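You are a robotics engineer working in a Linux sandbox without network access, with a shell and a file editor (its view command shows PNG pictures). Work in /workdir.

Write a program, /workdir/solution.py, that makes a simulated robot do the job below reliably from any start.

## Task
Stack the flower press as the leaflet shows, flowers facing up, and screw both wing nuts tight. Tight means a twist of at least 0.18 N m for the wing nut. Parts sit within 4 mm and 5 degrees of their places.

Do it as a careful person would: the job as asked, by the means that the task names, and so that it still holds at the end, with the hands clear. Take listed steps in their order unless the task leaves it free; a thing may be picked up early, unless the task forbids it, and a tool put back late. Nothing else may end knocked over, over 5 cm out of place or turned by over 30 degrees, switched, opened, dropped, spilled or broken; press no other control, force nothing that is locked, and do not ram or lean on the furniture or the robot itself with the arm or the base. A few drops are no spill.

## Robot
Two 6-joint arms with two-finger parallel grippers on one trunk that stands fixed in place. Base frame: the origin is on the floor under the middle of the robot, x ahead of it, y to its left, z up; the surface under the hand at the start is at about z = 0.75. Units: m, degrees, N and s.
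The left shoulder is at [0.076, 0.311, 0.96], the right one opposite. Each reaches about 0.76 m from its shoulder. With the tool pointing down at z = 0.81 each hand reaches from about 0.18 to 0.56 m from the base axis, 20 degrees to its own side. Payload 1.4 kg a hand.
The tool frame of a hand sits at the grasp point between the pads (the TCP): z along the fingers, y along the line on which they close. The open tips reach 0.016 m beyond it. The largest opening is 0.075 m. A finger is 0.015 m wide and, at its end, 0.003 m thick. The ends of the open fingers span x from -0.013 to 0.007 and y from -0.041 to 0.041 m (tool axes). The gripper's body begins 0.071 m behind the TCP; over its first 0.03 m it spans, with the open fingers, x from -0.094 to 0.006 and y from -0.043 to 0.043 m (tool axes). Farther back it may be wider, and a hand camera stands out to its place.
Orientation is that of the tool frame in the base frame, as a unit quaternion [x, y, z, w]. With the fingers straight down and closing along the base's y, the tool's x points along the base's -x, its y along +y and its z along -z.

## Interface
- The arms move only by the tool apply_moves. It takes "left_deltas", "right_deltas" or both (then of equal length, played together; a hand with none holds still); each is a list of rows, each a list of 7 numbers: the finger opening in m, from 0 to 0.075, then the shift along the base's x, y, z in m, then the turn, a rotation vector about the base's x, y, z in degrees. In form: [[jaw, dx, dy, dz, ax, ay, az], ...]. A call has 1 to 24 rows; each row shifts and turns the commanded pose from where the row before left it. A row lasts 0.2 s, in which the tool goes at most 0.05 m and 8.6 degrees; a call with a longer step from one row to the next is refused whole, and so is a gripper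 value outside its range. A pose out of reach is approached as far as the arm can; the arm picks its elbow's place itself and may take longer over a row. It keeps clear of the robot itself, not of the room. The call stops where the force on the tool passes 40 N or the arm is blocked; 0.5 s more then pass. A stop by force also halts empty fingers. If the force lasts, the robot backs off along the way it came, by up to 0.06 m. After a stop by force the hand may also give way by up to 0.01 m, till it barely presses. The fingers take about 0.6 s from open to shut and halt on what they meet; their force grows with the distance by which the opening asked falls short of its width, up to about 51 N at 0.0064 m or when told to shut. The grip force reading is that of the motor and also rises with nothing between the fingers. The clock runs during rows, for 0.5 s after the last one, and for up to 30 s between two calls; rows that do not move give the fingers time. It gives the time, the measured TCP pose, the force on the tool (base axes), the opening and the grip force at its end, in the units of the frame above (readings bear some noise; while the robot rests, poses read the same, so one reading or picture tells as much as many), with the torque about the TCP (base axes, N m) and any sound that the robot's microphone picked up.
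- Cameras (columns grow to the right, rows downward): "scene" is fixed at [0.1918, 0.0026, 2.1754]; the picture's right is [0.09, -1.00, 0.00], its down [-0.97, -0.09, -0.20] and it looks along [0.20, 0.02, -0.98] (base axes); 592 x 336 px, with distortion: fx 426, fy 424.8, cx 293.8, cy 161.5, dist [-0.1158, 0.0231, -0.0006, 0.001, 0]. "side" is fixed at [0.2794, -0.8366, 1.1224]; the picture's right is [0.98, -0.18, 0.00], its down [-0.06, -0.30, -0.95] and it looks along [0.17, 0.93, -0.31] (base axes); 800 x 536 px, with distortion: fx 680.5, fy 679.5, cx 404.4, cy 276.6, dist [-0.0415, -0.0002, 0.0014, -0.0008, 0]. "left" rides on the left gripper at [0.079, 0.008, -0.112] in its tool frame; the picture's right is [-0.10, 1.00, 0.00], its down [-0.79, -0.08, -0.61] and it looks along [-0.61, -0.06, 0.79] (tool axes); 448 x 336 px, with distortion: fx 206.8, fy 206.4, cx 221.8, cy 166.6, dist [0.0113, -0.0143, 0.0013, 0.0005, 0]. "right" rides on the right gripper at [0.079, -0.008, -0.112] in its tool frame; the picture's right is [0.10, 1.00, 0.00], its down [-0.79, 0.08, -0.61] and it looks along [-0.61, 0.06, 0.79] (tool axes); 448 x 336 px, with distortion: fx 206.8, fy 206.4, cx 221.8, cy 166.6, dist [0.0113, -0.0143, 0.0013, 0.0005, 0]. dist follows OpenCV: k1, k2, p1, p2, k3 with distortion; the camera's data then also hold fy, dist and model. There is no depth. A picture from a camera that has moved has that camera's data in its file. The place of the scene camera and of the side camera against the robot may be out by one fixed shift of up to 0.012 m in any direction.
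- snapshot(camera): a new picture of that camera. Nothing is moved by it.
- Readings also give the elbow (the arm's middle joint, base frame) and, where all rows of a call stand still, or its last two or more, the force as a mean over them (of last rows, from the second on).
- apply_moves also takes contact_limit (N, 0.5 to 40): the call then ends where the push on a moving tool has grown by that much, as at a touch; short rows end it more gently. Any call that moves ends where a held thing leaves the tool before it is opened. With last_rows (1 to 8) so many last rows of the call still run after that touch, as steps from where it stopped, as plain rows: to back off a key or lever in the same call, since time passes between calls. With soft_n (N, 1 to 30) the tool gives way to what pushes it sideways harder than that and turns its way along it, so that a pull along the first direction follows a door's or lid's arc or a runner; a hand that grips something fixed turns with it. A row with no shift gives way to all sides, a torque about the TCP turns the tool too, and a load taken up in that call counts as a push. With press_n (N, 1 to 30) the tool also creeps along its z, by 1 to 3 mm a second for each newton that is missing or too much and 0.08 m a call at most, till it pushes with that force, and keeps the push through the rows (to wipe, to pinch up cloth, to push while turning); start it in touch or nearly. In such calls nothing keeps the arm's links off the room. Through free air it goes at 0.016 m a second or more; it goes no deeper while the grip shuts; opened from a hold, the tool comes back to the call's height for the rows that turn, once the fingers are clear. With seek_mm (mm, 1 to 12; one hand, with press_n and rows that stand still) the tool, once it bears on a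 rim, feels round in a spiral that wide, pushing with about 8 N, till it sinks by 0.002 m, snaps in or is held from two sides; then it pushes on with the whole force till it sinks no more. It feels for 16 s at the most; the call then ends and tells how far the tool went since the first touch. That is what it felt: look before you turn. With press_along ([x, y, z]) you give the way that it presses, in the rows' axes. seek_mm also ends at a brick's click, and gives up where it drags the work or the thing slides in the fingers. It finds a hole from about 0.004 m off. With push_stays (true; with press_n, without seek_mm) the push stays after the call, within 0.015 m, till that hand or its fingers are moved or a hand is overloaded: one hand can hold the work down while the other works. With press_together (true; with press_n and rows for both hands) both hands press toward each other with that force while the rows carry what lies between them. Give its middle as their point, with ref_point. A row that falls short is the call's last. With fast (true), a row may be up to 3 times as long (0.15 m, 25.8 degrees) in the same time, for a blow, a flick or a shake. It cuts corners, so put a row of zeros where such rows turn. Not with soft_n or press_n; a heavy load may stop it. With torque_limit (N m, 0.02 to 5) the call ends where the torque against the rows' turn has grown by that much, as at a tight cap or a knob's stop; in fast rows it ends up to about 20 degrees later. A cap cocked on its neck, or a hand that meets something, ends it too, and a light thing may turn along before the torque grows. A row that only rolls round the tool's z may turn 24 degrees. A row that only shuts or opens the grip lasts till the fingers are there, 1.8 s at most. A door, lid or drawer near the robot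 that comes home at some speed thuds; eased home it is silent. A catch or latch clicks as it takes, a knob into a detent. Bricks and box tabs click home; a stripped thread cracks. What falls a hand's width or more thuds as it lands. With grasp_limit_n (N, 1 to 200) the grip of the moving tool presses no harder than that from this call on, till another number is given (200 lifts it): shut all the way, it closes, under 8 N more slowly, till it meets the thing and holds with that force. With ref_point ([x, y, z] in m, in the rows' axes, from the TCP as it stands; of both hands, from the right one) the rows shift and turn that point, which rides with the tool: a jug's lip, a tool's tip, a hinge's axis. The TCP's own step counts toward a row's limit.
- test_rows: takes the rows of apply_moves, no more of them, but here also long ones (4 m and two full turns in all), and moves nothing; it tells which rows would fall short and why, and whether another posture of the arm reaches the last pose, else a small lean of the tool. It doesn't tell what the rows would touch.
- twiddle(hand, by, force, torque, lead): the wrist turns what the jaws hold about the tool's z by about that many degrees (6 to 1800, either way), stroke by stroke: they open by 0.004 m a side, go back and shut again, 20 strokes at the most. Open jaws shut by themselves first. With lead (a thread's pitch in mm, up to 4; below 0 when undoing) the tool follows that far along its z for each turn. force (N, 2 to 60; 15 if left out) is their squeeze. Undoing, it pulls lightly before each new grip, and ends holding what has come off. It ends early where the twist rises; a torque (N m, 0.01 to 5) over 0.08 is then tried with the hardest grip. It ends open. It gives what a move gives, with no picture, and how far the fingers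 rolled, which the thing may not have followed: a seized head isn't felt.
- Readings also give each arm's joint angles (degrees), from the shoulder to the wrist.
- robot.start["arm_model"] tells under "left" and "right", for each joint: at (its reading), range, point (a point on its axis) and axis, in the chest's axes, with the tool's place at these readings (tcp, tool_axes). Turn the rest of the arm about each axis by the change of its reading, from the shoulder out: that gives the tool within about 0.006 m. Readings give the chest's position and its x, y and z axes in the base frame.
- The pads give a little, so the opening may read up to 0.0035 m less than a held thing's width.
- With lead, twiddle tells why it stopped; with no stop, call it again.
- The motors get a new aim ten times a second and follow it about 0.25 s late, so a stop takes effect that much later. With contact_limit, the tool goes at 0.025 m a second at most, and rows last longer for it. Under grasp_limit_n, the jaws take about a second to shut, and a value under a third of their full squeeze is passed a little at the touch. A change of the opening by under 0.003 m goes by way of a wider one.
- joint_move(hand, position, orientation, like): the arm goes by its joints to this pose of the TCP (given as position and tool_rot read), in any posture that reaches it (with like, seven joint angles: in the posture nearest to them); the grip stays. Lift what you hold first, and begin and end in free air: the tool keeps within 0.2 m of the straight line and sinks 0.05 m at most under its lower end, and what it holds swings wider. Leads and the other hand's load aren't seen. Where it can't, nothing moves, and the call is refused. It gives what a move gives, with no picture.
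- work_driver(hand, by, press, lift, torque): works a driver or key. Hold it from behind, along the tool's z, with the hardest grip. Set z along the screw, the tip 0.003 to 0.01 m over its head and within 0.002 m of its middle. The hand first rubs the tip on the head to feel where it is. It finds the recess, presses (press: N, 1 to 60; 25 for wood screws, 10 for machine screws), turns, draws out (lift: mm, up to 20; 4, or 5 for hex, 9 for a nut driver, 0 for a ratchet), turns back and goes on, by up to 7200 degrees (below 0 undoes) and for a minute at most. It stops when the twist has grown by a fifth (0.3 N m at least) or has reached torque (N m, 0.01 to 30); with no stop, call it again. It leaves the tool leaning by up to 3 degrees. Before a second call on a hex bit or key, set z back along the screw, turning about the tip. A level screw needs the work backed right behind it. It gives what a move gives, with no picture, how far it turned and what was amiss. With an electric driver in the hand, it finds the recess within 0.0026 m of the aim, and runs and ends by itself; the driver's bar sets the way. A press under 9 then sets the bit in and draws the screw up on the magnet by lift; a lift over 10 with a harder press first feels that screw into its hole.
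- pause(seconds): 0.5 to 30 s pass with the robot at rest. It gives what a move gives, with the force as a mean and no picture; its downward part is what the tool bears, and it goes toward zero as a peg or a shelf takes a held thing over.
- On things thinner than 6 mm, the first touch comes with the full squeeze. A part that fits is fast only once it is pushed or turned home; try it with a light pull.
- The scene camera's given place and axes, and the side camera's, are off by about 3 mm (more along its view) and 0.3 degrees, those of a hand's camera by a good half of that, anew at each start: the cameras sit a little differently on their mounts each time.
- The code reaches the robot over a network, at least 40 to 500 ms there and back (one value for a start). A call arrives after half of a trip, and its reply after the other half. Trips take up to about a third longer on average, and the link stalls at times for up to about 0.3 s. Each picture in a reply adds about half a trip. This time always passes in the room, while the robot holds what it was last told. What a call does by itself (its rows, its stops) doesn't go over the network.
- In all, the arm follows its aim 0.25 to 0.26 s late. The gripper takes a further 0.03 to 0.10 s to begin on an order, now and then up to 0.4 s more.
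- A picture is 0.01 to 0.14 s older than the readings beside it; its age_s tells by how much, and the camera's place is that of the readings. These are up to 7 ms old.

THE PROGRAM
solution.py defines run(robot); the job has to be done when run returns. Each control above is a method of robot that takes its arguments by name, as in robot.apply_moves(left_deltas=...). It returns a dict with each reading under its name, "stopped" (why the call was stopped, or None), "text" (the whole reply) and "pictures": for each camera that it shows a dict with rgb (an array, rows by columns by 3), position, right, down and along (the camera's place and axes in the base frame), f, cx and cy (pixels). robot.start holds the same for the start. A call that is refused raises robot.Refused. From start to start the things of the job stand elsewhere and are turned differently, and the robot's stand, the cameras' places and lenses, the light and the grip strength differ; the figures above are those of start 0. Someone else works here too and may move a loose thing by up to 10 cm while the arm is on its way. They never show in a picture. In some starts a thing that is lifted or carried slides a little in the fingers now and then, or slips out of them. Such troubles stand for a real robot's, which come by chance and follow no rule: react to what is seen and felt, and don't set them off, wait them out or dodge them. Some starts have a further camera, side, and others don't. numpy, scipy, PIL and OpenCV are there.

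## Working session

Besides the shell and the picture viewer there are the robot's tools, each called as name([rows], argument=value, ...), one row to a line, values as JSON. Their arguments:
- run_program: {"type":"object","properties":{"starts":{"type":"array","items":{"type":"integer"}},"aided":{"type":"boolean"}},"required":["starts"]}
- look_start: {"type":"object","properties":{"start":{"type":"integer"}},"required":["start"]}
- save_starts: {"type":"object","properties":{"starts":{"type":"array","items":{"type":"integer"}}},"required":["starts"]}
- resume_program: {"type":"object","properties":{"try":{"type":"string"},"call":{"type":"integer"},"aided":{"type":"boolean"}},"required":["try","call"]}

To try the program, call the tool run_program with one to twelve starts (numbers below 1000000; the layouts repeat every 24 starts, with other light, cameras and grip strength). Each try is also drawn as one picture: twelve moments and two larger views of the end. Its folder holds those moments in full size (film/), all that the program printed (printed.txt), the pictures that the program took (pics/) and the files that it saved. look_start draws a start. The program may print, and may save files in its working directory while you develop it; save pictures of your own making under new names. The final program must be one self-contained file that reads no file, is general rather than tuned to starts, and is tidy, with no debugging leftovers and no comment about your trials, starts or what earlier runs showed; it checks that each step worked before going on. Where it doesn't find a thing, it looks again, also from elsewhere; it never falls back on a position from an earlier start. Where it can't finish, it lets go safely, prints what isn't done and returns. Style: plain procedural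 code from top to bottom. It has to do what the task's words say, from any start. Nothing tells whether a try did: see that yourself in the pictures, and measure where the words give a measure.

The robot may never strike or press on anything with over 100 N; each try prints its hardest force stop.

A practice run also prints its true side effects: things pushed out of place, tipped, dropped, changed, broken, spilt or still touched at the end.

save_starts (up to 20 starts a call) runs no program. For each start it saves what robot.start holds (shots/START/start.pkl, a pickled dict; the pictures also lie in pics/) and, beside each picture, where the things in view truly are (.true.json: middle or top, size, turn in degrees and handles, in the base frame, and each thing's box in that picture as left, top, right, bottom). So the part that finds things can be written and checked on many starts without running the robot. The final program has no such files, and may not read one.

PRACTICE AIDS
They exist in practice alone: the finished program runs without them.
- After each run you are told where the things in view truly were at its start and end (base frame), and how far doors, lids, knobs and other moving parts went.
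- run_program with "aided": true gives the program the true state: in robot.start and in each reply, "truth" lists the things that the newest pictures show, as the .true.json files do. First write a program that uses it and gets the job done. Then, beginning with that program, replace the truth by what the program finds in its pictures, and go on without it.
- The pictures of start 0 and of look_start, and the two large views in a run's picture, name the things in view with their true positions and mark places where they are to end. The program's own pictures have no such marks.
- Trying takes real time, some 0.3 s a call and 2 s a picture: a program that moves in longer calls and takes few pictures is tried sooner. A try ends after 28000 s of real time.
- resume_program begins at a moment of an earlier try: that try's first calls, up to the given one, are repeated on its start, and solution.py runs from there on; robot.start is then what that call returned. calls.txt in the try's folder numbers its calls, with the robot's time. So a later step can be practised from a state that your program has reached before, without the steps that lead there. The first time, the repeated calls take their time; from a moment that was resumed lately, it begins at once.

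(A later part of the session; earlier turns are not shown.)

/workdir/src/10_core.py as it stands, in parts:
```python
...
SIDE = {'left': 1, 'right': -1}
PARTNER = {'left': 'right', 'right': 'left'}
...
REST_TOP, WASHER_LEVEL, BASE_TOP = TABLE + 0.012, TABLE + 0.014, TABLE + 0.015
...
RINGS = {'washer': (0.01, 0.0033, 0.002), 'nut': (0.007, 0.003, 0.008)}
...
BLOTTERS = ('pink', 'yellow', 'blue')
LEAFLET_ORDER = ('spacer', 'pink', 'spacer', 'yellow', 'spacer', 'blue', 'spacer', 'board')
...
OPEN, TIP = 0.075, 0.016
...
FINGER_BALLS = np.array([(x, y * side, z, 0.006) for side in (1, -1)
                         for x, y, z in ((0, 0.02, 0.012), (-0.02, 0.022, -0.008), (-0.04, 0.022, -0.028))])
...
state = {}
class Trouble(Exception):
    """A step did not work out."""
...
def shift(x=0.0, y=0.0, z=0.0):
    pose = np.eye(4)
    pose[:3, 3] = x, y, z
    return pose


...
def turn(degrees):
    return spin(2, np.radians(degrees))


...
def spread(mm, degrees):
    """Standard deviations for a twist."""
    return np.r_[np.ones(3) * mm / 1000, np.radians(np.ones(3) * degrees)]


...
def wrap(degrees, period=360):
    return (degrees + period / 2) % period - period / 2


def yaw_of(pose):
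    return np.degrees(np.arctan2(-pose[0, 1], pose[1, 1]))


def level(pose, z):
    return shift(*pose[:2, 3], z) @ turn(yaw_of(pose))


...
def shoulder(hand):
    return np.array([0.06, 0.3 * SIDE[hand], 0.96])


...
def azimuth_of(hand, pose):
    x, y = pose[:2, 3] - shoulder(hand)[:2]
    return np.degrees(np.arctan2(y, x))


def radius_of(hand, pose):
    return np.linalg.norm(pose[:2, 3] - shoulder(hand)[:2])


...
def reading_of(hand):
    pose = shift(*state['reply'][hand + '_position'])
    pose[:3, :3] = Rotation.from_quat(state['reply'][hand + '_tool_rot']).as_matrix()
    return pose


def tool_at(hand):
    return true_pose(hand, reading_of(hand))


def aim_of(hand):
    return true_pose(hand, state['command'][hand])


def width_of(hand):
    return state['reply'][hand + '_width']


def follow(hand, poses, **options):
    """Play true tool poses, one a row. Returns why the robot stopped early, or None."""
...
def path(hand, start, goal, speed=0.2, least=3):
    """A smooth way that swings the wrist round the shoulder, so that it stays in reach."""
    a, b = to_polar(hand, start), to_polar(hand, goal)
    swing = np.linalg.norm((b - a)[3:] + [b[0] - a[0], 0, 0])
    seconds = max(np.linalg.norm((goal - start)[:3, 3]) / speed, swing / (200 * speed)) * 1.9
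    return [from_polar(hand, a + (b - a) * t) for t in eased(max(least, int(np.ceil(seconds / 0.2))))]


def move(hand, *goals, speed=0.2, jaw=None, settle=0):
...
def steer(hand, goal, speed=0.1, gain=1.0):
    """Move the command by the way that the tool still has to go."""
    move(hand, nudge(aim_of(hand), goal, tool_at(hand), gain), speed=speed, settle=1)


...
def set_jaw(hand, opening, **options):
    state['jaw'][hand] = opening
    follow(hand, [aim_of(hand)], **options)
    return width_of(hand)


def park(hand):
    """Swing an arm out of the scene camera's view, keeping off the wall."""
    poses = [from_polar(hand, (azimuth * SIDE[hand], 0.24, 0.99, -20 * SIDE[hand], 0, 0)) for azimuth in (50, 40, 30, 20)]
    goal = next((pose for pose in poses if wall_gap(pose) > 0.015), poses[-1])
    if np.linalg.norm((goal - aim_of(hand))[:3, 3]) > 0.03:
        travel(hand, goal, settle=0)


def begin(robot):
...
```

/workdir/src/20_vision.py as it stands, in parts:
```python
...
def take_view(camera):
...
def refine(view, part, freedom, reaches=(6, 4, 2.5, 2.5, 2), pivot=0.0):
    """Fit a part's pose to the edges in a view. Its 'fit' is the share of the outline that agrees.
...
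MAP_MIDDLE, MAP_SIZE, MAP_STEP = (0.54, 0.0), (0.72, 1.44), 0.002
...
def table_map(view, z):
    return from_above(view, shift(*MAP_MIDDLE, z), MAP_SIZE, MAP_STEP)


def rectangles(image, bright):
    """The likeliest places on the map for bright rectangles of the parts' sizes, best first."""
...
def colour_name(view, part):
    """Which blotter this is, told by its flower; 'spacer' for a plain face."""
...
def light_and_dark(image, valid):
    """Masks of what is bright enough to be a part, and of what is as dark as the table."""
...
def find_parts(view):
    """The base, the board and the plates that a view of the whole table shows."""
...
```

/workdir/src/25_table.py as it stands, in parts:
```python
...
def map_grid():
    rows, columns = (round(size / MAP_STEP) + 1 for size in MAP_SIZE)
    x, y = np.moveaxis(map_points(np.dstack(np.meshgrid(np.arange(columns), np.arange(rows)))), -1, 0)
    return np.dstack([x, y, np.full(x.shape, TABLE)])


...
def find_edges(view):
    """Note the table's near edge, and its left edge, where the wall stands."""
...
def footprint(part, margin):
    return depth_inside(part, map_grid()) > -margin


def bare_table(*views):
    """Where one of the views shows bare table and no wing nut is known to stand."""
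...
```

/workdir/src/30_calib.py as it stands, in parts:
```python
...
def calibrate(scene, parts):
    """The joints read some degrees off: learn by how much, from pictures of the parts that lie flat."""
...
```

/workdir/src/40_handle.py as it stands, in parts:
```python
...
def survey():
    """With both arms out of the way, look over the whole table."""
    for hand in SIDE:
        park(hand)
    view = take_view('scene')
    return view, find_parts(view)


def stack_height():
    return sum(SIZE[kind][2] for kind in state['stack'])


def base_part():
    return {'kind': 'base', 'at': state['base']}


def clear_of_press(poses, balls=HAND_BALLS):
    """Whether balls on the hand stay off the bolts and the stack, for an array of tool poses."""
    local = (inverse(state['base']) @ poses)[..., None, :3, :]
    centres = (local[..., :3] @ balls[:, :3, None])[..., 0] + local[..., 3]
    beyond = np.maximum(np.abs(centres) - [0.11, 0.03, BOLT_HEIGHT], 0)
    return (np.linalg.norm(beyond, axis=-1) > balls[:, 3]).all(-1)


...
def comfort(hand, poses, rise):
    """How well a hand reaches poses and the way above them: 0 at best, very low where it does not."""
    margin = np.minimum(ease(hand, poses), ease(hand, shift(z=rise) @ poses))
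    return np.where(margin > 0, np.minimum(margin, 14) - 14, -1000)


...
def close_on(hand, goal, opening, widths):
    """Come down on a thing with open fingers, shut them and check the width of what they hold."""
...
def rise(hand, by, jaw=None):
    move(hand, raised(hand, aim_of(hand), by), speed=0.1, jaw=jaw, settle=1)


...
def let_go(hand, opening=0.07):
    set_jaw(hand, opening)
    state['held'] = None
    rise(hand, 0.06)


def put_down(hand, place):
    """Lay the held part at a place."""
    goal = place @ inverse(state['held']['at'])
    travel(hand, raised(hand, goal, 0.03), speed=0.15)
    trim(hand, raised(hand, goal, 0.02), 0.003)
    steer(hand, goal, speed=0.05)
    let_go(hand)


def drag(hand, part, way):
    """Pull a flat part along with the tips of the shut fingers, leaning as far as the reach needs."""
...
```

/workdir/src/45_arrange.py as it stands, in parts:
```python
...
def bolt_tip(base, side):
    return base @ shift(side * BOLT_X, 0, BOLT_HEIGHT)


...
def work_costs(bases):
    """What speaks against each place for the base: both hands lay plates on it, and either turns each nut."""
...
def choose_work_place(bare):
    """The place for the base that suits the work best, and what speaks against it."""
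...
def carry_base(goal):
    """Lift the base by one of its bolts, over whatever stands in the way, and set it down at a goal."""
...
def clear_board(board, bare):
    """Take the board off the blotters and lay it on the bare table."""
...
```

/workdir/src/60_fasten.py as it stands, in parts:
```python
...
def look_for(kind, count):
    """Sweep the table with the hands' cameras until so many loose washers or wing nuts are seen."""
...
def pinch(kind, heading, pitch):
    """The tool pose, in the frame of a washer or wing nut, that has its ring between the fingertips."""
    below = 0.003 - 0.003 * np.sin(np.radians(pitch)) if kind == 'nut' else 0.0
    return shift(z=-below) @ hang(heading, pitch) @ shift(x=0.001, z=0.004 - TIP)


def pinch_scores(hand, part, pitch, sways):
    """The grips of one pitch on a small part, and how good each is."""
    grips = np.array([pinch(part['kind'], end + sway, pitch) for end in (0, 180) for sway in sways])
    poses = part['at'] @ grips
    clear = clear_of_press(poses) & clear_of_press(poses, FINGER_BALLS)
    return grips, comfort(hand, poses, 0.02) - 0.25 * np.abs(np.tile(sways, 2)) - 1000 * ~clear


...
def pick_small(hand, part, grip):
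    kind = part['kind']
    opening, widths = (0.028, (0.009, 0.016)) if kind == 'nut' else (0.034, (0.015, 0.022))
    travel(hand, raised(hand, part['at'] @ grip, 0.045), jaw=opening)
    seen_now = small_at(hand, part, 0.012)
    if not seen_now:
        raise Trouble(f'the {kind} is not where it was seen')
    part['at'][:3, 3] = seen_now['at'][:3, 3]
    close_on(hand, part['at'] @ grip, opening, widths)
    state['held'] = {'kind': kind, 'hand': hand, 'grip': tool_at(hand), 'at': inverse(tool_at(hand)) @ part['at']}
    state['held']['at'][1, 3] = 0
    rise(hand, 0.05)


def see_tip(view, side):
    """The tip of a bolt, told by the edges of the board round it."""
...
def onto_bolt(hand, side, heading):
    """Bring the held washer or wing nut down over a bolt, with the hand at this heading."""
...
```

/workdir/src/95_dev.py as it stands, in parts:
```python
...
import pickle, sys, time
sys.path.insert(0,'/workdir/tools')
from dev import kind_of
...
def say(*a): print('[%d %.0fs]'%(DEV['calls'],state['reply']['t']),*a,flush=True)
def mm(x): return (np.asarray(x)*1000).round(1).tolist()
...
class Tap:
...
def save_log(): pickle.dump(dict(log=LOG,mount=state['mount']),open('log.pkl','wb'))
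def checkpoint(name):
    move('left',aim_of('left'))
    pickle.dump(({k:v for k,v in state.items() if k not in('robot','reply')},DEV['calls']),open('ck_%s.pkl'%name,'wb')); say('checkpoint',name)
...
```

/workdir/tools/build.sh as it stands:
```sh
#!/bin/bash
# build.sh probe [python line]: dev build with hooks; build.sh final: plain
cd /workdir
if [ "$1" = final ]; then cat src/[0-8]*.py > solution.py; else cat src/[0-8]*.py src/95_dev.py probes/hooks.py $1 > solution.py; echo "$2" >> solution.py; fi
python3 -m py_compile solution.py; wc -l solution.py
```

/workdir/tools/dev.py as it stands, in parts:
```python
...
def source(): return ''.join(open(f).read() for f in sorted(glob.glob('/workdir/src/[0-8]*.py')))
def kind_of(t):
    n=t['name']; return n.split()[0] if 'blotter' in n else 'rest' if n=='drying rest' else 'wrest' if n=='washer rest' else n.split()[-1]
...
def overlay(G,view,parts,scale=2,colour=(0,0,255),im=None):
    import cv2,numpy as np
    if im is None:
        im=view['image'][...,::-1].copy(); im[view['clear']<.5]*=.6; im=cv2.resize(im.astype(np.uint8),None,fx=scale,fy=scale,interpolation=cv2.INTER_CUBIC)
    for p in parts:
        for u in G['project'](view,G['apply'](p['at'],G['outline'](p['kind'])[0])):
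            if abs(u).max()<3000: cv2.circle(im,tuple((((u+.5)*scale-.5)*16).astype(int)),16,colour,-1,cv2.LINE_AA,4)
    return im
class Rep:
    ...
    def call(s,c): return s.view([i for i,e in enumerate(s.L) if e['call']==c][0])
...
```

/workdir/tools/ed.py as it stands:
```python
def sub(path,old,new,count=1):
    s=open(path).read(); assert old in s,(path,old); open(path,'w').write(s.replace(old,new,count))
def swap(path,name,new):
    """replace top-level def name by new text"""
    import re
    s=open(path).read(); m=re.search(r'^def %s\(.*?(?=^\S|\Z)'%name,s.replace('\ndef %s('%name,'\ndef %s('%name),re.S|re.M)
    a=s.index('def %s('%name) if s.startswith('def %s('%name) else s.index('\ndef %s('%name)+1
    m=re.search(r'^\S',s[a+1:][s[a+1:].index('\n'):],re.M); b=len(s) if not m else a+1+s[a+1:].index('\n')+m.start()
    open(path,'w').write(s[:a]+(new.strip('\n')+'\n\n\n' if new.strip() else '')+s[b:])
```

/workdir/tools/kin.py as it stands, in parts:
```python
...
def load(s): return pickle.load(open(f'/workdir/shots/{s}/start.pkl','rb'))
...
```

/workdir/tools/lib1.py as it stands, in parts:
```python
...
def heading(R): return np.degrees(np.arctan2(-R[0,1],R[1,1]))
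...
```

```bash
cd /workdir && cat > src/65_screw.py <<'E'


# ---------------------------------------------------------------- screwing on the wing nuts

def plan_strokes(side):
    """The hand that turns the nut on a bolt, its pitch, and the heading in the middle of its strokes."""
    tip, options = bolt_tip(state['base'], side), []
    for hand, pitch in itertools.product(SIDE, range(0, 31, 5)):
        middle = azimuth_of(hand, tip)
        poses = np.array([shift(*tip[:3, 3]) @ pinch('nut', middle + sway, pitch) for sway in range(-95, 96, 19)])
        options.append((comfort(hand, poses, 0.02).min() - 0.8 * pitch - 20 * radius_of(hand, tip), hand, pitch, middle))
    score, hand, pitch, middle = max(options)
    if score < -100:
        raise Trouble('the bolt is out of reach')
    return hand, pitch, middle


def fetch_nut(nut, turner, pitch):
    """Move a wing nut to where the hand that is to turn it can take it at its pitch."""
    bare = bare_table(survey()[0]) & ~footprint(base_part(), 0.02)
    room = cv2.distanceTransform(bare.astype(np.uint8), cv2.DIST_L2, 3)[::5, ::5] * MAP_STEP
    spots, room = map_grid()[::5, ::5][room > 0.03] + [0, 0, RINGS['nut'][2]], room[room > 0.03]
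    options = []
    for hand, lean in itertools.product(SIDE, (0, 10, 20, 30, 36, 42)):
        grips, scores = pinch_scores(hand, nut, lean, range(-90, 90, 15))
        options.append((scores.max() - 0.3 * lean - 3 * (hand != turner), hand, lean, grips[scores.argmax()]))
    score, hand, lean, grip = max(options, key=lambda option: option[0])
    if score < -100:
        hand = min(SIDE, key=lambda hand: radius_of(hand, nut['at']))
        drag(hand, nut, 0.08 * (shoulder(hand)[:2] - nut['at'][:2, 3]) / radius_of(hand, nut['at']))
        return

    def straight_out(hand, lean):
        return np.array([shift(*spot) @ pinch('nut', azimuth_of(hand, shift(*spot)), lean) for spot in spots])

    places, again = straight_out(hand, lean), straight_out(turner, pitch)
    scores = (comfort(hand, places, 0.03) + comfort(turner, again, 0.03) + 300 * np.minimum(room, 0.05)
              - 1000 * ~(clear_of_press(places) & clear_of_press(places, FINGER_BALLS) & clear_of_press(again)))
    if not len(scores) or scores.max() < -100:
        raise Trouble('there is no free place for the wing nut')
    pick_small(hand, nut, grip)
    put_down(hand, places[scores.argmax()] @ state['held']['at'])


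def about(point, degrees):
    return shift(*point[:2]) @ turn(degrees) @ shift(*-point[:2])


def stroke(hand, side, until, step, torque):
    """Turn the held nut clockwise, pressing on it, up to a heading. True if the torque ended the stroke."""
    axis, start = bolt_tip(state['base'], side)[:3, 3], aim_of(hand)
    angle = wrap(yaw_of(start) - until - 100) + 100
    poses = [about(axis, -a) @ start for a in np.linspace(0, angle, int(angle / step) + 2)[1:]]
    return follow(hand, poses, torque_limit=torque) is not None


def regrip(hand, side, heading, pitch, height):
    """Let go of the nut on its bolt, swing back and take it again, with its boss at a height."""
    def grip_pose(heading, lift):
        return shift(*bolt_tip(state['base'], side)[:2, 3], height + 0.003 + lift) @ pinch('nut', heading, pitch)

    move(hand, shift(z=0.002) @ tool_at(hand), speed=0.05)
    set_jaw(hand, 0.052)
    now = yaw_of(tool_at(hand))
    follow(hand, [grip_pose(now + angle, 0.01) for angle in np.linspace(0, wrap(heading - now - 100) + 100, 24)])
    see_tip(take_view(hand), side)
    close_on(hand, grip_pose(heading, 0), 0.03, (0.009, 0.016))
    move(hand, shift(z=-0.014) @ aim_of(hand), speed=0.05)


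def put_on_nut(side):
    hand, pitch, middle = plan_strokes(side)
    for _ in range(5):
        found = look_for('nut', 1)
        if not found:
            raise Trouble('no wing nut is to be seen')
        grips, scores = pinch_scores(hand, found[0], pitch, (0, 8, -8, 16, -16))
        if scores.max() > -100:
            break
        fetch_nut(found[0], hand, pitch)
    else:
        raise Trouble('the wing nut is out of reach')
    park(PARTNER[hand])
    pick_small(hand, found[0], grips[scores.argmax()])
    onto_bolt(hand, side, middle + 90)
    height = (tool_at(hand) @ state['held']['at'])[2, 3]
    move(hand, shift(z=-0.008) @ aim_of(hand), speed=0.05)
    for count in range(1, 18):
        if stroke(hand, side, middle - 90, 8, 0.1):
            break
        regrip(hand, side, middle + 90, pitch, max(height - 0.0005 * count, BASE_TOP + stack_height() + 0.01))
    else:
        raise Trouble('the wing nut does not run down the bolt')
    return hand, side, middle, pitch
E
cat > src/80_run.py <<'E'


# ---------------------------------------------------------------- the job

def find_base():
    _, parts = survey()
    bases = [part for part in parts if part['kind'] == 'base']
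    if not bases:
        raise Trouble('the base is not to be seen')
    state['base'] = level(bases[0]['at'], BASE_TOP)


def get_ready():
    find_edges(survey()[0])
    find_base()
    calibrate(*survey())
    find_base()
    state['nuts'] = [nut['at'] for nut in look_for('nut', 2)]


def free_the_blotters():
    for _ in range(4):
        scene, parts = survey()
        board = next((part for part in parts if part['kind'] == 'board'), None)
        if not board:
            raise Trouble('the board is not to be seen')
        if sum(part['kind'] in BLOTTERS and not part['covered'] for part in parts) == 3:
            return
        bare = bare_table(scene)
        goal, _ = choose_work_place(bare | footprint(base_part(), 0.012))
        clear_board(board, bare & ~footprint({'kind': 'base', 'at': goal}, 0.02))
    raise Trouble('the blotters are not all to be seen')


def place_base():
    find_base()
    goal, cost = choose_work_place(bare_table(survey()[0]) | footprint(base_part(), 0.012))
    if work_costs(state['base'][None])[0] > cost + 3:
        carry_base(goal)


def recover():
    """Lay down what is held, and take both hands up and away."""
    held = state['held']
    for hand in SIDE:
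        state['command'][hand] = reading_of(hand)
        if held and held['hand'] == hand and held['kind'] != 'base' and width_of(hand) > 0.004:
            rise(hand, 0.05)
            put_down(hand, held['from'])
        elif tool_at(hand)[2, 3] < 0.85:
            let_go(hand, min(width_of(hand) + 0.014, OPEN))
    state['held'] = None


def run(robot):
    begin(robot)
    steps = [('calibrating', get_ready), ('clearing the blotters', free_the_blotters), ('placing the base', place_base)]
    steps += [(f'stacking the {kind}', stack_part, kind) for kind in LEAFLET_ORDER]
    steps += [('putting on a washer', put_on_washer, side) for side in (-1, 1)]
    steps += [('screwing on a wing nut', put_on_nut, side) for side in (-1, 1)]
    for number, (name, step, *arguments) in enumerate(steps):
        for _ in range(5):
            try:
                step(*arguments)
                break
            except (Trouble, robot.Refused) as trouble:
                print(f'While {name}: {trouble}')
                recover()
        else:
            print('Not done:', ', '.join(name for name, *_ in steps[number:]))
            return
E
python3 - <<'E'
import sys; sys.path.insert(0,'/workdir/tools')
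from ed import *
f='/workdir/src/60_fasten.py'
sub(f,"'grip': tool_at(hand), 'at'","'from': part['at'], 'grip': tool_at(hand),\n                     'at'")
sub(f,"below = 0.003 - 0.003 * np.sin(np.radians(pitch)) if kind == 'nut' else 0.0","below = 0.0045 - 0.003 * np.sin(np.radians(pitch)) if kind == 'nut' else 0.0")
h='/workdir/src/40_handle.py'
sub(h,"""    steer(hand, goal, speed=0.05)
    let_go(hand)""","""    steer(hand, goal, speed=0.05)
    let_go(hand, min(width_of(hand) + 0.015, OPEN))""")
E
cat > probes/full.py <<'E'
def truth_line(*kinds): return [(kind_of(t),t['centre'],t['yaw'],t['tilt']) for t in DEV['truth'] or [] if kind_of(t) in kinds]
_stroke=stroke
def stroke(hand,side,until,step,torque):
    z0=tool_at(hand)[2,3]; o=_stroke(hand,side,until,step,torque); r=state['reply']
    say('stroke',o,'z',mm([z0,tool_at(hand)[2,3]]),'yaw',round(yaw_of(tool_at(hand))-until,1),'M',r[hand+'_moment'],'F',r[hand+'_wrist_force'],'w',width_of(hand),'base',mm(state['base'][:2,3]),round(yaw_of(state['base']),1),[t for t in truth_line('nut') if t[1][2]>.79]); return o
_pn=put_on_nut
def put_on_nut(side):
    hand,side,middle,pitch=_pn(side); checkpoint('n%d'%side)
    move(hand,shift(z=-.014)@aim_of(hand),speed=.05,settle=2)
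    for i in range(40):
        if wrap(yaw_of(tool_at(hand))-middle)<-85: regrip(hand,side,yaw_of(tool_at(hand))+180,pitch,BASE_TOP+stack_height()+.01); say('regrip')
        axis=bolt_tip(state['base'],side)[:3,3]; follow(hand,[about(axis,-a)@aim_of(hand) for a in(2,4,4,4)]); r=state['reply']
        if i%3==0: take_view(hand)
        say('tight',round(yaw_of(tool_at(hand))-middle,1),'lag',round(yaw_of(tool_at(hand))-yaw_of(aim_of(hand)),2),'M',r[hand+'_moment'],'F',r[hand+'_wrist_force'],truth_line('nut','base') if i%3==0 else '')
        if abs(r[hand+'_moment'][2])>(.45 if side<0 else 1.5): break
    move(hand,tool_at(hand)); let_go(hand,.04)
def stepper(f):
    def g(*a):
        try: f(*a)
        except Trouble as t: say('TROUBLE',f.__name__,t); raise
        DEV['n']=DEV.get('n',0)+1; checkpoint('%02d'%DEV['n'])
    return g
get_ready,free_the_blotters,place_base,stack_part,put_on_washer=map(stepper,(get_ready,free_the_blotters,place_base,stack_part,put_on_washer))
_run=run
def run(robot):
    try: _run(Tap(robot))
    finally: save_log()
E
tools/build.sh probes/full.py ""
```

```text
1857 solution.py
```

run_program(starts=[2,7,16], aided=true)

```text
start 2: the program ran to its end; ended at 295 s after 91 calls; force stops 0; side effects: none; picture: runs/023_start2/film.png
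truly, at the start (base frame, m): press base middle [0.54, 0.025, 0.778], turned -106.0 degrees; corrugated spacer middle [0.404, 0.355, 0.763], turned -110.0 degrees; pink flower blotter middle [0.504, -0.271, 0.763], turned -87.0 degrees; corrugated spacer middle [0.486, 0.325, 0.763], turned -110.0 degrees; yellow flower blotter middle [0.678, -0.263, 0.763], turned -87.0 degrees; corrugated spacer middle [0.567, 0.295, 0.763], turned -110.0 degrees; blue flower blotter middle [0.417, -0.275, 0.763], turned -87.0 degrees; corrugated spacer middle [0.649, 0.265, 0.763], turned -110.0 degrees; press board middle [0.541, -0.233, 0.77], turned -133.0 degrees; washer middle [0.399, 0.064, 0.764], turned -104.0 degrees; washer middle [0.386, 0.014, 0.764], turned -104.0 degrees; wing nut middle [0.361, -0.105, 0.758], turned -82.0 degrees; wing nut middle [0.647, 0.122, 0.758], turned -128.0 degrees; washer rest middle [0.393, 0.039, 0.756], turned -104.0 degrees; drying rest middle [0.526, 0.31, 0.756], turned -110.0 degrees; drying rest middle [0.548, -0.269, 0.756], turned -87.0 degrees
truly, at the end (base frame, m): press base middle [0.54, 0.025, 0.778], turned -106.0 degrees; corrugated spacer middle [0.404, 0.355, 0.763], turned -110.0 degrees; pink flower blotter middle [0.504, -0.271, 0.763], turned -87.0 degrees; corrugated spacer middle [0.486, 0.325, 0.763], turned -110.0 degrees; yellow flower blotter middle [0.678, -0.263, 0.763], turned -87.0 degrees; corrugated spacer middle [0.567, 0.295, 0.763], turned -110.0 degrees; blue flower blotter middle [0.417, -0.275, 0.763], turned -87.0 degrees; corrugated spacer middle [0.649, 0.265, 0.763], turned -110.0 degrees; press board middle [0.541, -0.233, 0.77], turned -133.0 degrees; washer middle [0.399, 0.064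, 0.764], turned -104.0 degrees; washer middle [0.386, 0.014, 0.764], turned -104.0 degrees; wing nut middle [0.361, -0.105, 0.758], turned -82.0 degrees; wing nut middle [0.647, 0.122, 0.758], turned -128.0 degrees; drying rest middle [0.526, 0.31, 0.756], turned -110.0 degrees
[60 195s] small left nut ('0.88', [648.0, 125.5, 758.0], 48, [1.0, 3.5, -8.5, np.float64(-4.0)])
[84 278s] small right nut ('0.93', [362.5, -103.5, 758.0], 96, [1.5, 1.5, -8.5, np.float64(-2.0)])
[85 280s] checkpoint 01
[87 286s] TROUBLE free_the_blotters the board is not to be seen
While clearing the blotters: the board is not to be seen
[88 286s] TROUBLE free_the_blotters the board is not to be seen
While clearing the blotters: the board is not to be seen
[89 286s] TROUBLE free_the_blotters the board is not to be seen
While clearing the blotters: the board is not to be seen
[90 286s] TROUBLE free_the_blotters the board is not to be seen
While clearing the blotters: the board is not to be seen
[91 286s] TROUBLE free_the_blotters the board is not to be seen
While clearing the blotters: the board is not to be seen
Not done: clearing the blotters, placing the base, stacking the spacer, stacking the pink, stacking the spacer, stacking the yellow, stacking the spacer, stacking the blue, stacking the spacer, stacking the board, putting on a washer, putting on a washer, screwing on a wing nut, screwing on a wing nut

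start 7: the program ran to its end; ended at 2268 s after 979 calls; force stops 0; side effects: none; picture: runs/023_start7/film.png
truly, at the start (base frame, m): press base middle [0.553, 0.0, 0.778], turned 14.0 degrees; corrugated spacer middle [0.405, 0.213, 0.763], turned -88.0 degrees; pink flower blotter middle [0.43, -0.277, 0.763], turned -87.0 degrees; corrugated spacer middle [0.492, 0.216, 0.763], turned -88.0 degrees; yellow flower blotter middle [0.605, -0.27, 0.77], turned -88.0 degrees; corrugated spacer middle [0.579, 0.219, 0.763], turned -88.0 degrees; blue flower blotter middle [0.343, -0.281, 0.763], turned -87.0 degrees; corrugated spacer middle [0.666, 0.222, 0.763], turned -88.0 degrees; press board middle [0.585, -0.356, 0.767], turned -139.0 degrees; washer middle [0.344, 0.001, 0.764], turned -106.0 degrees; washer middle [0.33, -0.05, 0.764], turned -106.0 degrees; wing nut middle [0.291, 0.075, 0.758], turned -31.0 degrees; wing nut middle [0.341, -0.128, 0.758], turned 165.0 degrees; washer rest middle [0.337, -0.024, 0.756], turned -106.0 degrees; drying rest middle [0.535, 0.218, 0.756], turned -88.0 degrees; drying rest middle [0.474, -0.275, 0.756], turned -87.0 degrees
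truly, at the end (base frame, m): press base middle [0.442, -0.027, 0.778], turned -69.0 degrees; corrugated spacer middle [0.442, -0.027, 0.766], turned -70.0 degrees; pink flower blotter middle [0.442, -0.027, 0.769], turned -70.0 degrees; corrugated spacer middle [0.441, -0.028, 0.771], turned -69.0 degrees; yellow flower blotter middle [0.442, -0.026, 0.774], turned -69.0 degrees; corrugated spacer middle [0.442, -0.028, 0.776], turned -69.0 degrees; blue flower blotter middle [0.441, -0.026, 0.778], turned -69.0 degrees; corrugated spacer middle [0.441, -0.027, 0.781], turned -69.0 degrees; press board middle [0.441, -0.028, 0.788], turned -69.0 degrees; washer middle [0.411, 0.052, 0.795], turned -152.0 degrees; washer middle [0.471, -0.107, 0.795], turned 27.0 degrees; wing nut middle [0.29, 0.073, 0.758], turned -29.0 degrees; wing nut middle [0.327, -0.515, 0.758], turned 138.0 degrees; washer rest middle [0.337, -0.024, 0.756], turned -106.0 degrees; drying rest middle [0.535, 0.218, 0.756], turned -88.0 degrees; drying rest middle [0.474, -0.275, 0.756], turned -87.0 degrees
01 held [0.0, -0.7, 11.1] lag [0.9, 0.0, -1.4]
[684 1459s]  ring-tip [-0.5, 0.4, 0.8] fit 1.04 held [0.0, -0.7, 11.1] lag [0.6, 0.0, 5.4]
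[686 1463s]  ring-tip [-0.8, -0.6, 0.9] fit 1.00 held [0.0, -0.7, 11.1] lag [-0.6, -0.3, 5.5]
[688 1467s]  ring-tip [0.3, 0.4, 0.7] fit 1.06 held [0.0, -0.7, 11.1] lag [0.1, 0.3, 5.1]
[690 1471s]  ring-tip [1.4, -1.0, 0.7] fit 1.07 held [0.0, -0.7, 11.1] lag [1.1, -0.5, 5.4]
[692 1475s]  ring-tip [0.1, -0.3, 1.0] fit 1.09 held [0.0, -0.7, 11.1] lag [0.4, -0.2, 5.4]
[694 1479s]  ring-tip [1.4, 1.3, -2.2] fit 0.80 held [1.3, -0.4, 11.0] lag [1.7, -0.3, 2.4]
[698 1484s] checkpoint 13
[706 1503s] small right nut ('0.93', [406.0, -126.5, 758.0], 168, [2.0, -0.5, -8.5, np.float64(2.0)])
[708 1509s] pick right [-44.  30.   0.]
[711 1518s] small right nut ('0.91', [406.5, -125.5, 758.0], 168, [2.5, 0.5, -8.5, np.float64(2.0)])
[720 1531s] width 0.0127
[760 1650s] small left nut ('0.89', [295.0, 75.5, 758.0], 150, [4.0, 0.5, -8.5, np.float64(1.0)])
[761 1656s] pick right [86.  0.  0.]
[764 1667s] small right nut ('0.90', [289.5, 78.0, 758.0], 150, [-1.5, 3.0, -8.5, np.float64(1.0)])
While screwing on a wing nut: the fingers landed on something
[808 1791s] small left nut ('0.89', [294.5, 76.0, 758.0], 150, [3.5, 1.0, -8.5, np.float64(1.0)])
[809 1796s] pick right [86.  0.  0.]
[812 1808s] small right nut ('0.86', [288.5, 78.0, 758.0], 150, [-2.5, 3.0, -8.5, np.float64(1.0)])
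While screwing on a wing nut: the fingers landed on something
[845 1894s] small left nut None
[860 1940s] small left nut ('0.88', [295.0, 75.5, 758.0], 150, [4.0, 0.5, -8.5, np.float64(1.0)])
[861 1946s] pick right [86.  0.  0.]
[864 1957s] small right nut ('0.87', [288.5, 78.0, 758.0], 150, [-2.5, 3.0, -8.5, np.float64(1.0)])
While screwing on a wing nut: the fingers landed on something
[911 2086s] small left nut ('0.88', [294.5, 74.5, 758.0], 150, [3.5, 0.5, -8.5, np.float64(0.0)])
[912 2092s] pick right [86.  0.  0.]
[915 2103s] small right nut ('0.86', [288.0, 76.5, 758.0], 150, [-3.0, 2.5, -8.5, np.float64(0.0)])
While screwing on a wing nut: the fingers landed on something
[940 2164s] small left nut None
[964 2235s] small left nut ('0.90', [294.0, 74.0, 758.0], 150, [4.0, 1.0, -8.5, np.float64(-1.0)])
[965 2240s] pick right [86.  0.  0.]
[968 2252s] small right nut ('0.86', [287.0, 76.5, 758.0], 150, [-3.0, 3.5, -8.5, np.float64(-1.0)])
While screwing on a wing nut: the fingers landed on something
Not done: screwing on a wing nut, screwing on a wing nut

start 16: the program ran to its end; ended at 194 s after 74 calls; force stops 0; side effects: none; picture: runs/023_start16/film.png
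truly, at the start (base frame, m): press base middle [0.537, 0.145, 0.778], turned 72.0 degrees; corrugated spacer middle [0.35, 0.425, 0.763], turned -97.0 degrees; pink flower blotter middle [0.498, -0.153, 0.763], turned -91.0 degrees; corrugated spacer middle [0.436, 0.415, 0.763], turned -97.0 degrees; yellow flower blotter middle [0.672, -0.155, 0.769], turned -91.0 degrees; corrugated spacer middle [0.522, 0.404, 0.763], turned -97.0 degrees; blue flower blotter middle [0.411, -0.153, 0.763], turned -91.0 degrees; corrugated spacer middle [0.608, 0.393, 0.763], turned -97.0 degrees; press board middle [0.643, -0.239, 0.767], turned 80.0 degrees; washer middle [0.325, 0.168, 0.764], turned -68.0 degrees; washer middle [0.344, 0.119, 0.764], turned -68.0 degrees; wing nut middle [0.377, 0.014, 0.758], turned 140.0 degrees; wing nut middle [0.358, 0.062, 0.758], turned -146.0 degrees; washer rest middle [0.335, 0.144, 0.756], turned -68.0 degrees; drying rest middle [0.479, 0.409, 0.756], turned -97.0 degrees; drying rest middle [0.542, -0.154, 0.756], turned -91.0 degrees
truly, at the end (base frame, m): press base middle [0.537, 0.145, 0.778], turned 72.0 degrees; corrugated spacer middle [0.35, 0.425, 0.763], turned -97.0 degrees; pink flower blotter middle [0.498, -0.153, 0.763], turned -91.0 degrees; corrugated spacer middle [0.436, 0.415, 0.763], turned -97.0 degrees; yellow flower blotter middle [0.672, -0.155, 0.769], turned -91.0 degrees; corrugated spacer middle [0.522, 0.404, 0.763], turned -97.0 degrees; blue flower blotter middle [0.411, -0.153, 0.763], turned -91.0 degrees; corrugated spacer middle [0.608, 0.393, 0.763], turned -97.0 degrees; press board middle [0.643, -0.239, 0.767], turned 80.0 degrees; washer middle [0.325, 0.168, 0.764], turned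 -68.0 degrees; washer middle [0.344, 0.119, 0.764], turned -68.0 degrees; wing nut middle [0.377, 0.014, 0.758], turned 140.0 degrees; wing nut middle [0.358, 0.062, 0.758], turned -146.0 degrees; drying rest middle [0.479, 0.409, 0.756], turned -97.0 degrees; washer rest middle [0.335, 0.144, 0.756], turned -68.0 degrees
[59 161s] small left nut ('0.92', [378.0, 11.5, 758.0], 138, [1.0, -2.5, -8.5, np.float64(-2.0)])
[66 179s] small right nut ('0.96', [358.5, 63.0, 758.0], 36, [0.5, 1.0, -8.5, np.float64(2.0)])
[67 180s] checkpoint 01
[70 189s] TROUBLE free_the_blotters the board is not to be seen
While clearing the blotters: the board is not to be seen
[71 189s] TROUBLE free_the_blotters the board is not to be seen
While clearing the blotters: the board is not to be seen
[72 189s] TROUBLE free_the_blotters the board is not to be seen
While clearing the blotters: the board is not to be seen
[73 189s] TROUBLE free_the_blotters the board is not to be seen
While clearing the blotters: the board is not to be seen
[74 189s] TROUBLE free_the_blotters the board is not to be seen
While clearing the blotters: the board is not to be seen
Not done: clearing the blotters, placing the base, stacking the spacer, stacking the pink, stacking the spacer, stacking the yellow, stacking the spacer, stacking the blue, stacking the spacer, stacking the board, putting on a washer, putting on a washer, screwing on a wing nut, screwing on a wing nut
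```

```bash
cd /workdir && cat > tools/sc0.py <<'E'
import pickle,numpy as np,sys,cv2
sys.path.insert(0,'tools'); import dev
exec(dev.source())
ims=[]
for a in sys.argv[1:]:
    run,c=a.split(':'); R=dev.Rep(globals(),run); v=R.call(int(c)); P=find_parts(v); print(a,[(p['kind'],int(p['covered']),round(p['score'],2),round(p['apart'],2)) for p in P])
    image,valid=table_map(v,REST_TOP+.003); bright,dark=light_and_dark(image,valid)
    B=[p for p in rectangles(image,bright) if p['kind']=='board'][:8]; T=[t for t in R.e['truth'] or [] if 'board' in t['name']]
    for p in B:
        if T and np.linalg.norm(p['at'][:2,3]-T[0]['centre'][:2])<.03:
            f=refine(v,p,spread([5,5,.1],[.1,.1,3]),(2,1.5,1.5)); print('  cand',p['at'][:2,3],yaw_of(p['at']),p['score'],f['sides'].round(2),colour_name(v,f))
    ims.append(dev.overlay(globals(),v,P,scale=1.5))
cv2.imwrite('view/a.png',np.vstack([np.hstack(ims[i:i+2]) for i in range(0,len(ims),2)]))
E
grep -n snapshot runs/023_start2/calls.txt | head -4; grep -n snapshot runs/023_start16/calls.txt | head -4; python3 - <<'E'
import pickle
for r in('023_start2','023_start16'):
    print([e['call'] for e in pickle.load(open(f'/workdir/runs/{r}/log.pkl','rb'))['log'] if e['cam']=='scene'])
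E
```

```text
3:3 8.4 s snapshot
5:5 12.9 s snapshot
6:6 14.7 s snapshot
8:8 21.5 s snapshot
3:3 4.6 s snapshot
5:5 7.9 s snapshot
6:6 9.2 s snapshot
8:8 14.1 s snapshot
[3, 5, 6, 55, 87, 88, 89, 90, 91]
[3, 5, 6, 54, 70, 71, 72, 73, 74]
```

```bash
cd /workdir && python3 tools/sc0.py 023_start2:55 023_start2:87 023_start16:54 023_start16:70
```

```text
023_start2:55 [('base', 0, np.float32(1.0), np.float32(1.0)), ('yellow', 0, np.float32(1.0), np.float32(0.92)), ('spacer', 0, np.float32(1.0), np.float32(0.95)), ('blue', 0, np.float32(0.98), np.float32(0.9)), ('spacer', 0, np.float32(0.97), np.float32(0.9)), ('spacer', 0, np.float32(0.96), np.float32(0.93)), ('spacer', 0, np.float32(0.95), np.float32(0.88)), ('pink', 0, np.float32(0.81), np.float32(0.69))]
  cand [ 0.538 -0.238] 48.00000000000001 0.7649125 [1.   0.12 0.7  0.84  nan] spacer
023_start2:87 [('base', 0, np.float32(1.0), np.float32(1.0)), ('yellow', 0, np.float32(1.0), np.float32(0.92)), ('spacer', 0, np.float32(1.0), np.float32(0.95)), ('spacer', 0, np.float32(0.98), np.float32(0.91)), ('blue', 0, np.float32(0.98), np.float32(0.89)), ('spacer', 0, np.float32(0.96), np.float32(0.93)), ('spacer', 0, np.float32(0.95), np.float32(0.92)), ('pink', 0, np.float32(0.81), np.float32(0.7))]
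  cand [ 0.538 -0.238] 48.00000000000001 0.76562333 [1.   0.06 0.7  0.84  nan] spacer
023_start16:54 [('base', 0, np.float32(1.0), np.float32(1.0)), ('blue', 0, np.float32(1.0), np.float32(0.95)), ('pink', 0, np.float32(1.0), np.float32(0.87)), ('spacer', 0, np.float32(1.0), np.float32(0.9)), ('spacer', 0, np.float32(1.0), np.float32(0.96)), ('spacer', 0, np.float32(0.99), np.float32(0.88)), ('spacer', 0, np.float32(0.98), np.float32(0.94))]
  cand [ 0.648 -0.242] 78.0 0.8404994 [0.   1.   1.   0.88  nan] spacer
  cand [ 0.65  -0.224] 80.0 0.6109736 [0.12 0.25 0.91 0.84  nan] spacer
023_start16:70 [('base', 0, np.float32(1.0), np.float32(1.0)), ('blue', 0, np.float32(1.0), np.float32(0.93)), ('pink', 0, np.float32(1.0), np.float32(0.89)), ('spacer', 0, np.float32(1.0), np.float32(0.9)), ('spacer', 0, np.float32(1.0), np.float32(0.96)), ('spacer', 0, np.float32(0.99), np.float32(0.88)), ('spacer', 0, np.float32(0.97), np.float32(0.94))]
  cand [ 0.646 -0.242] 78.0 0.8539949 [0.   1.   1.   0.84  nan] spacer
  cand [ 0.648 -0.224] 80.0 0.5991794 [0.19 0.38 0.91 0.81  nan] spacer
```

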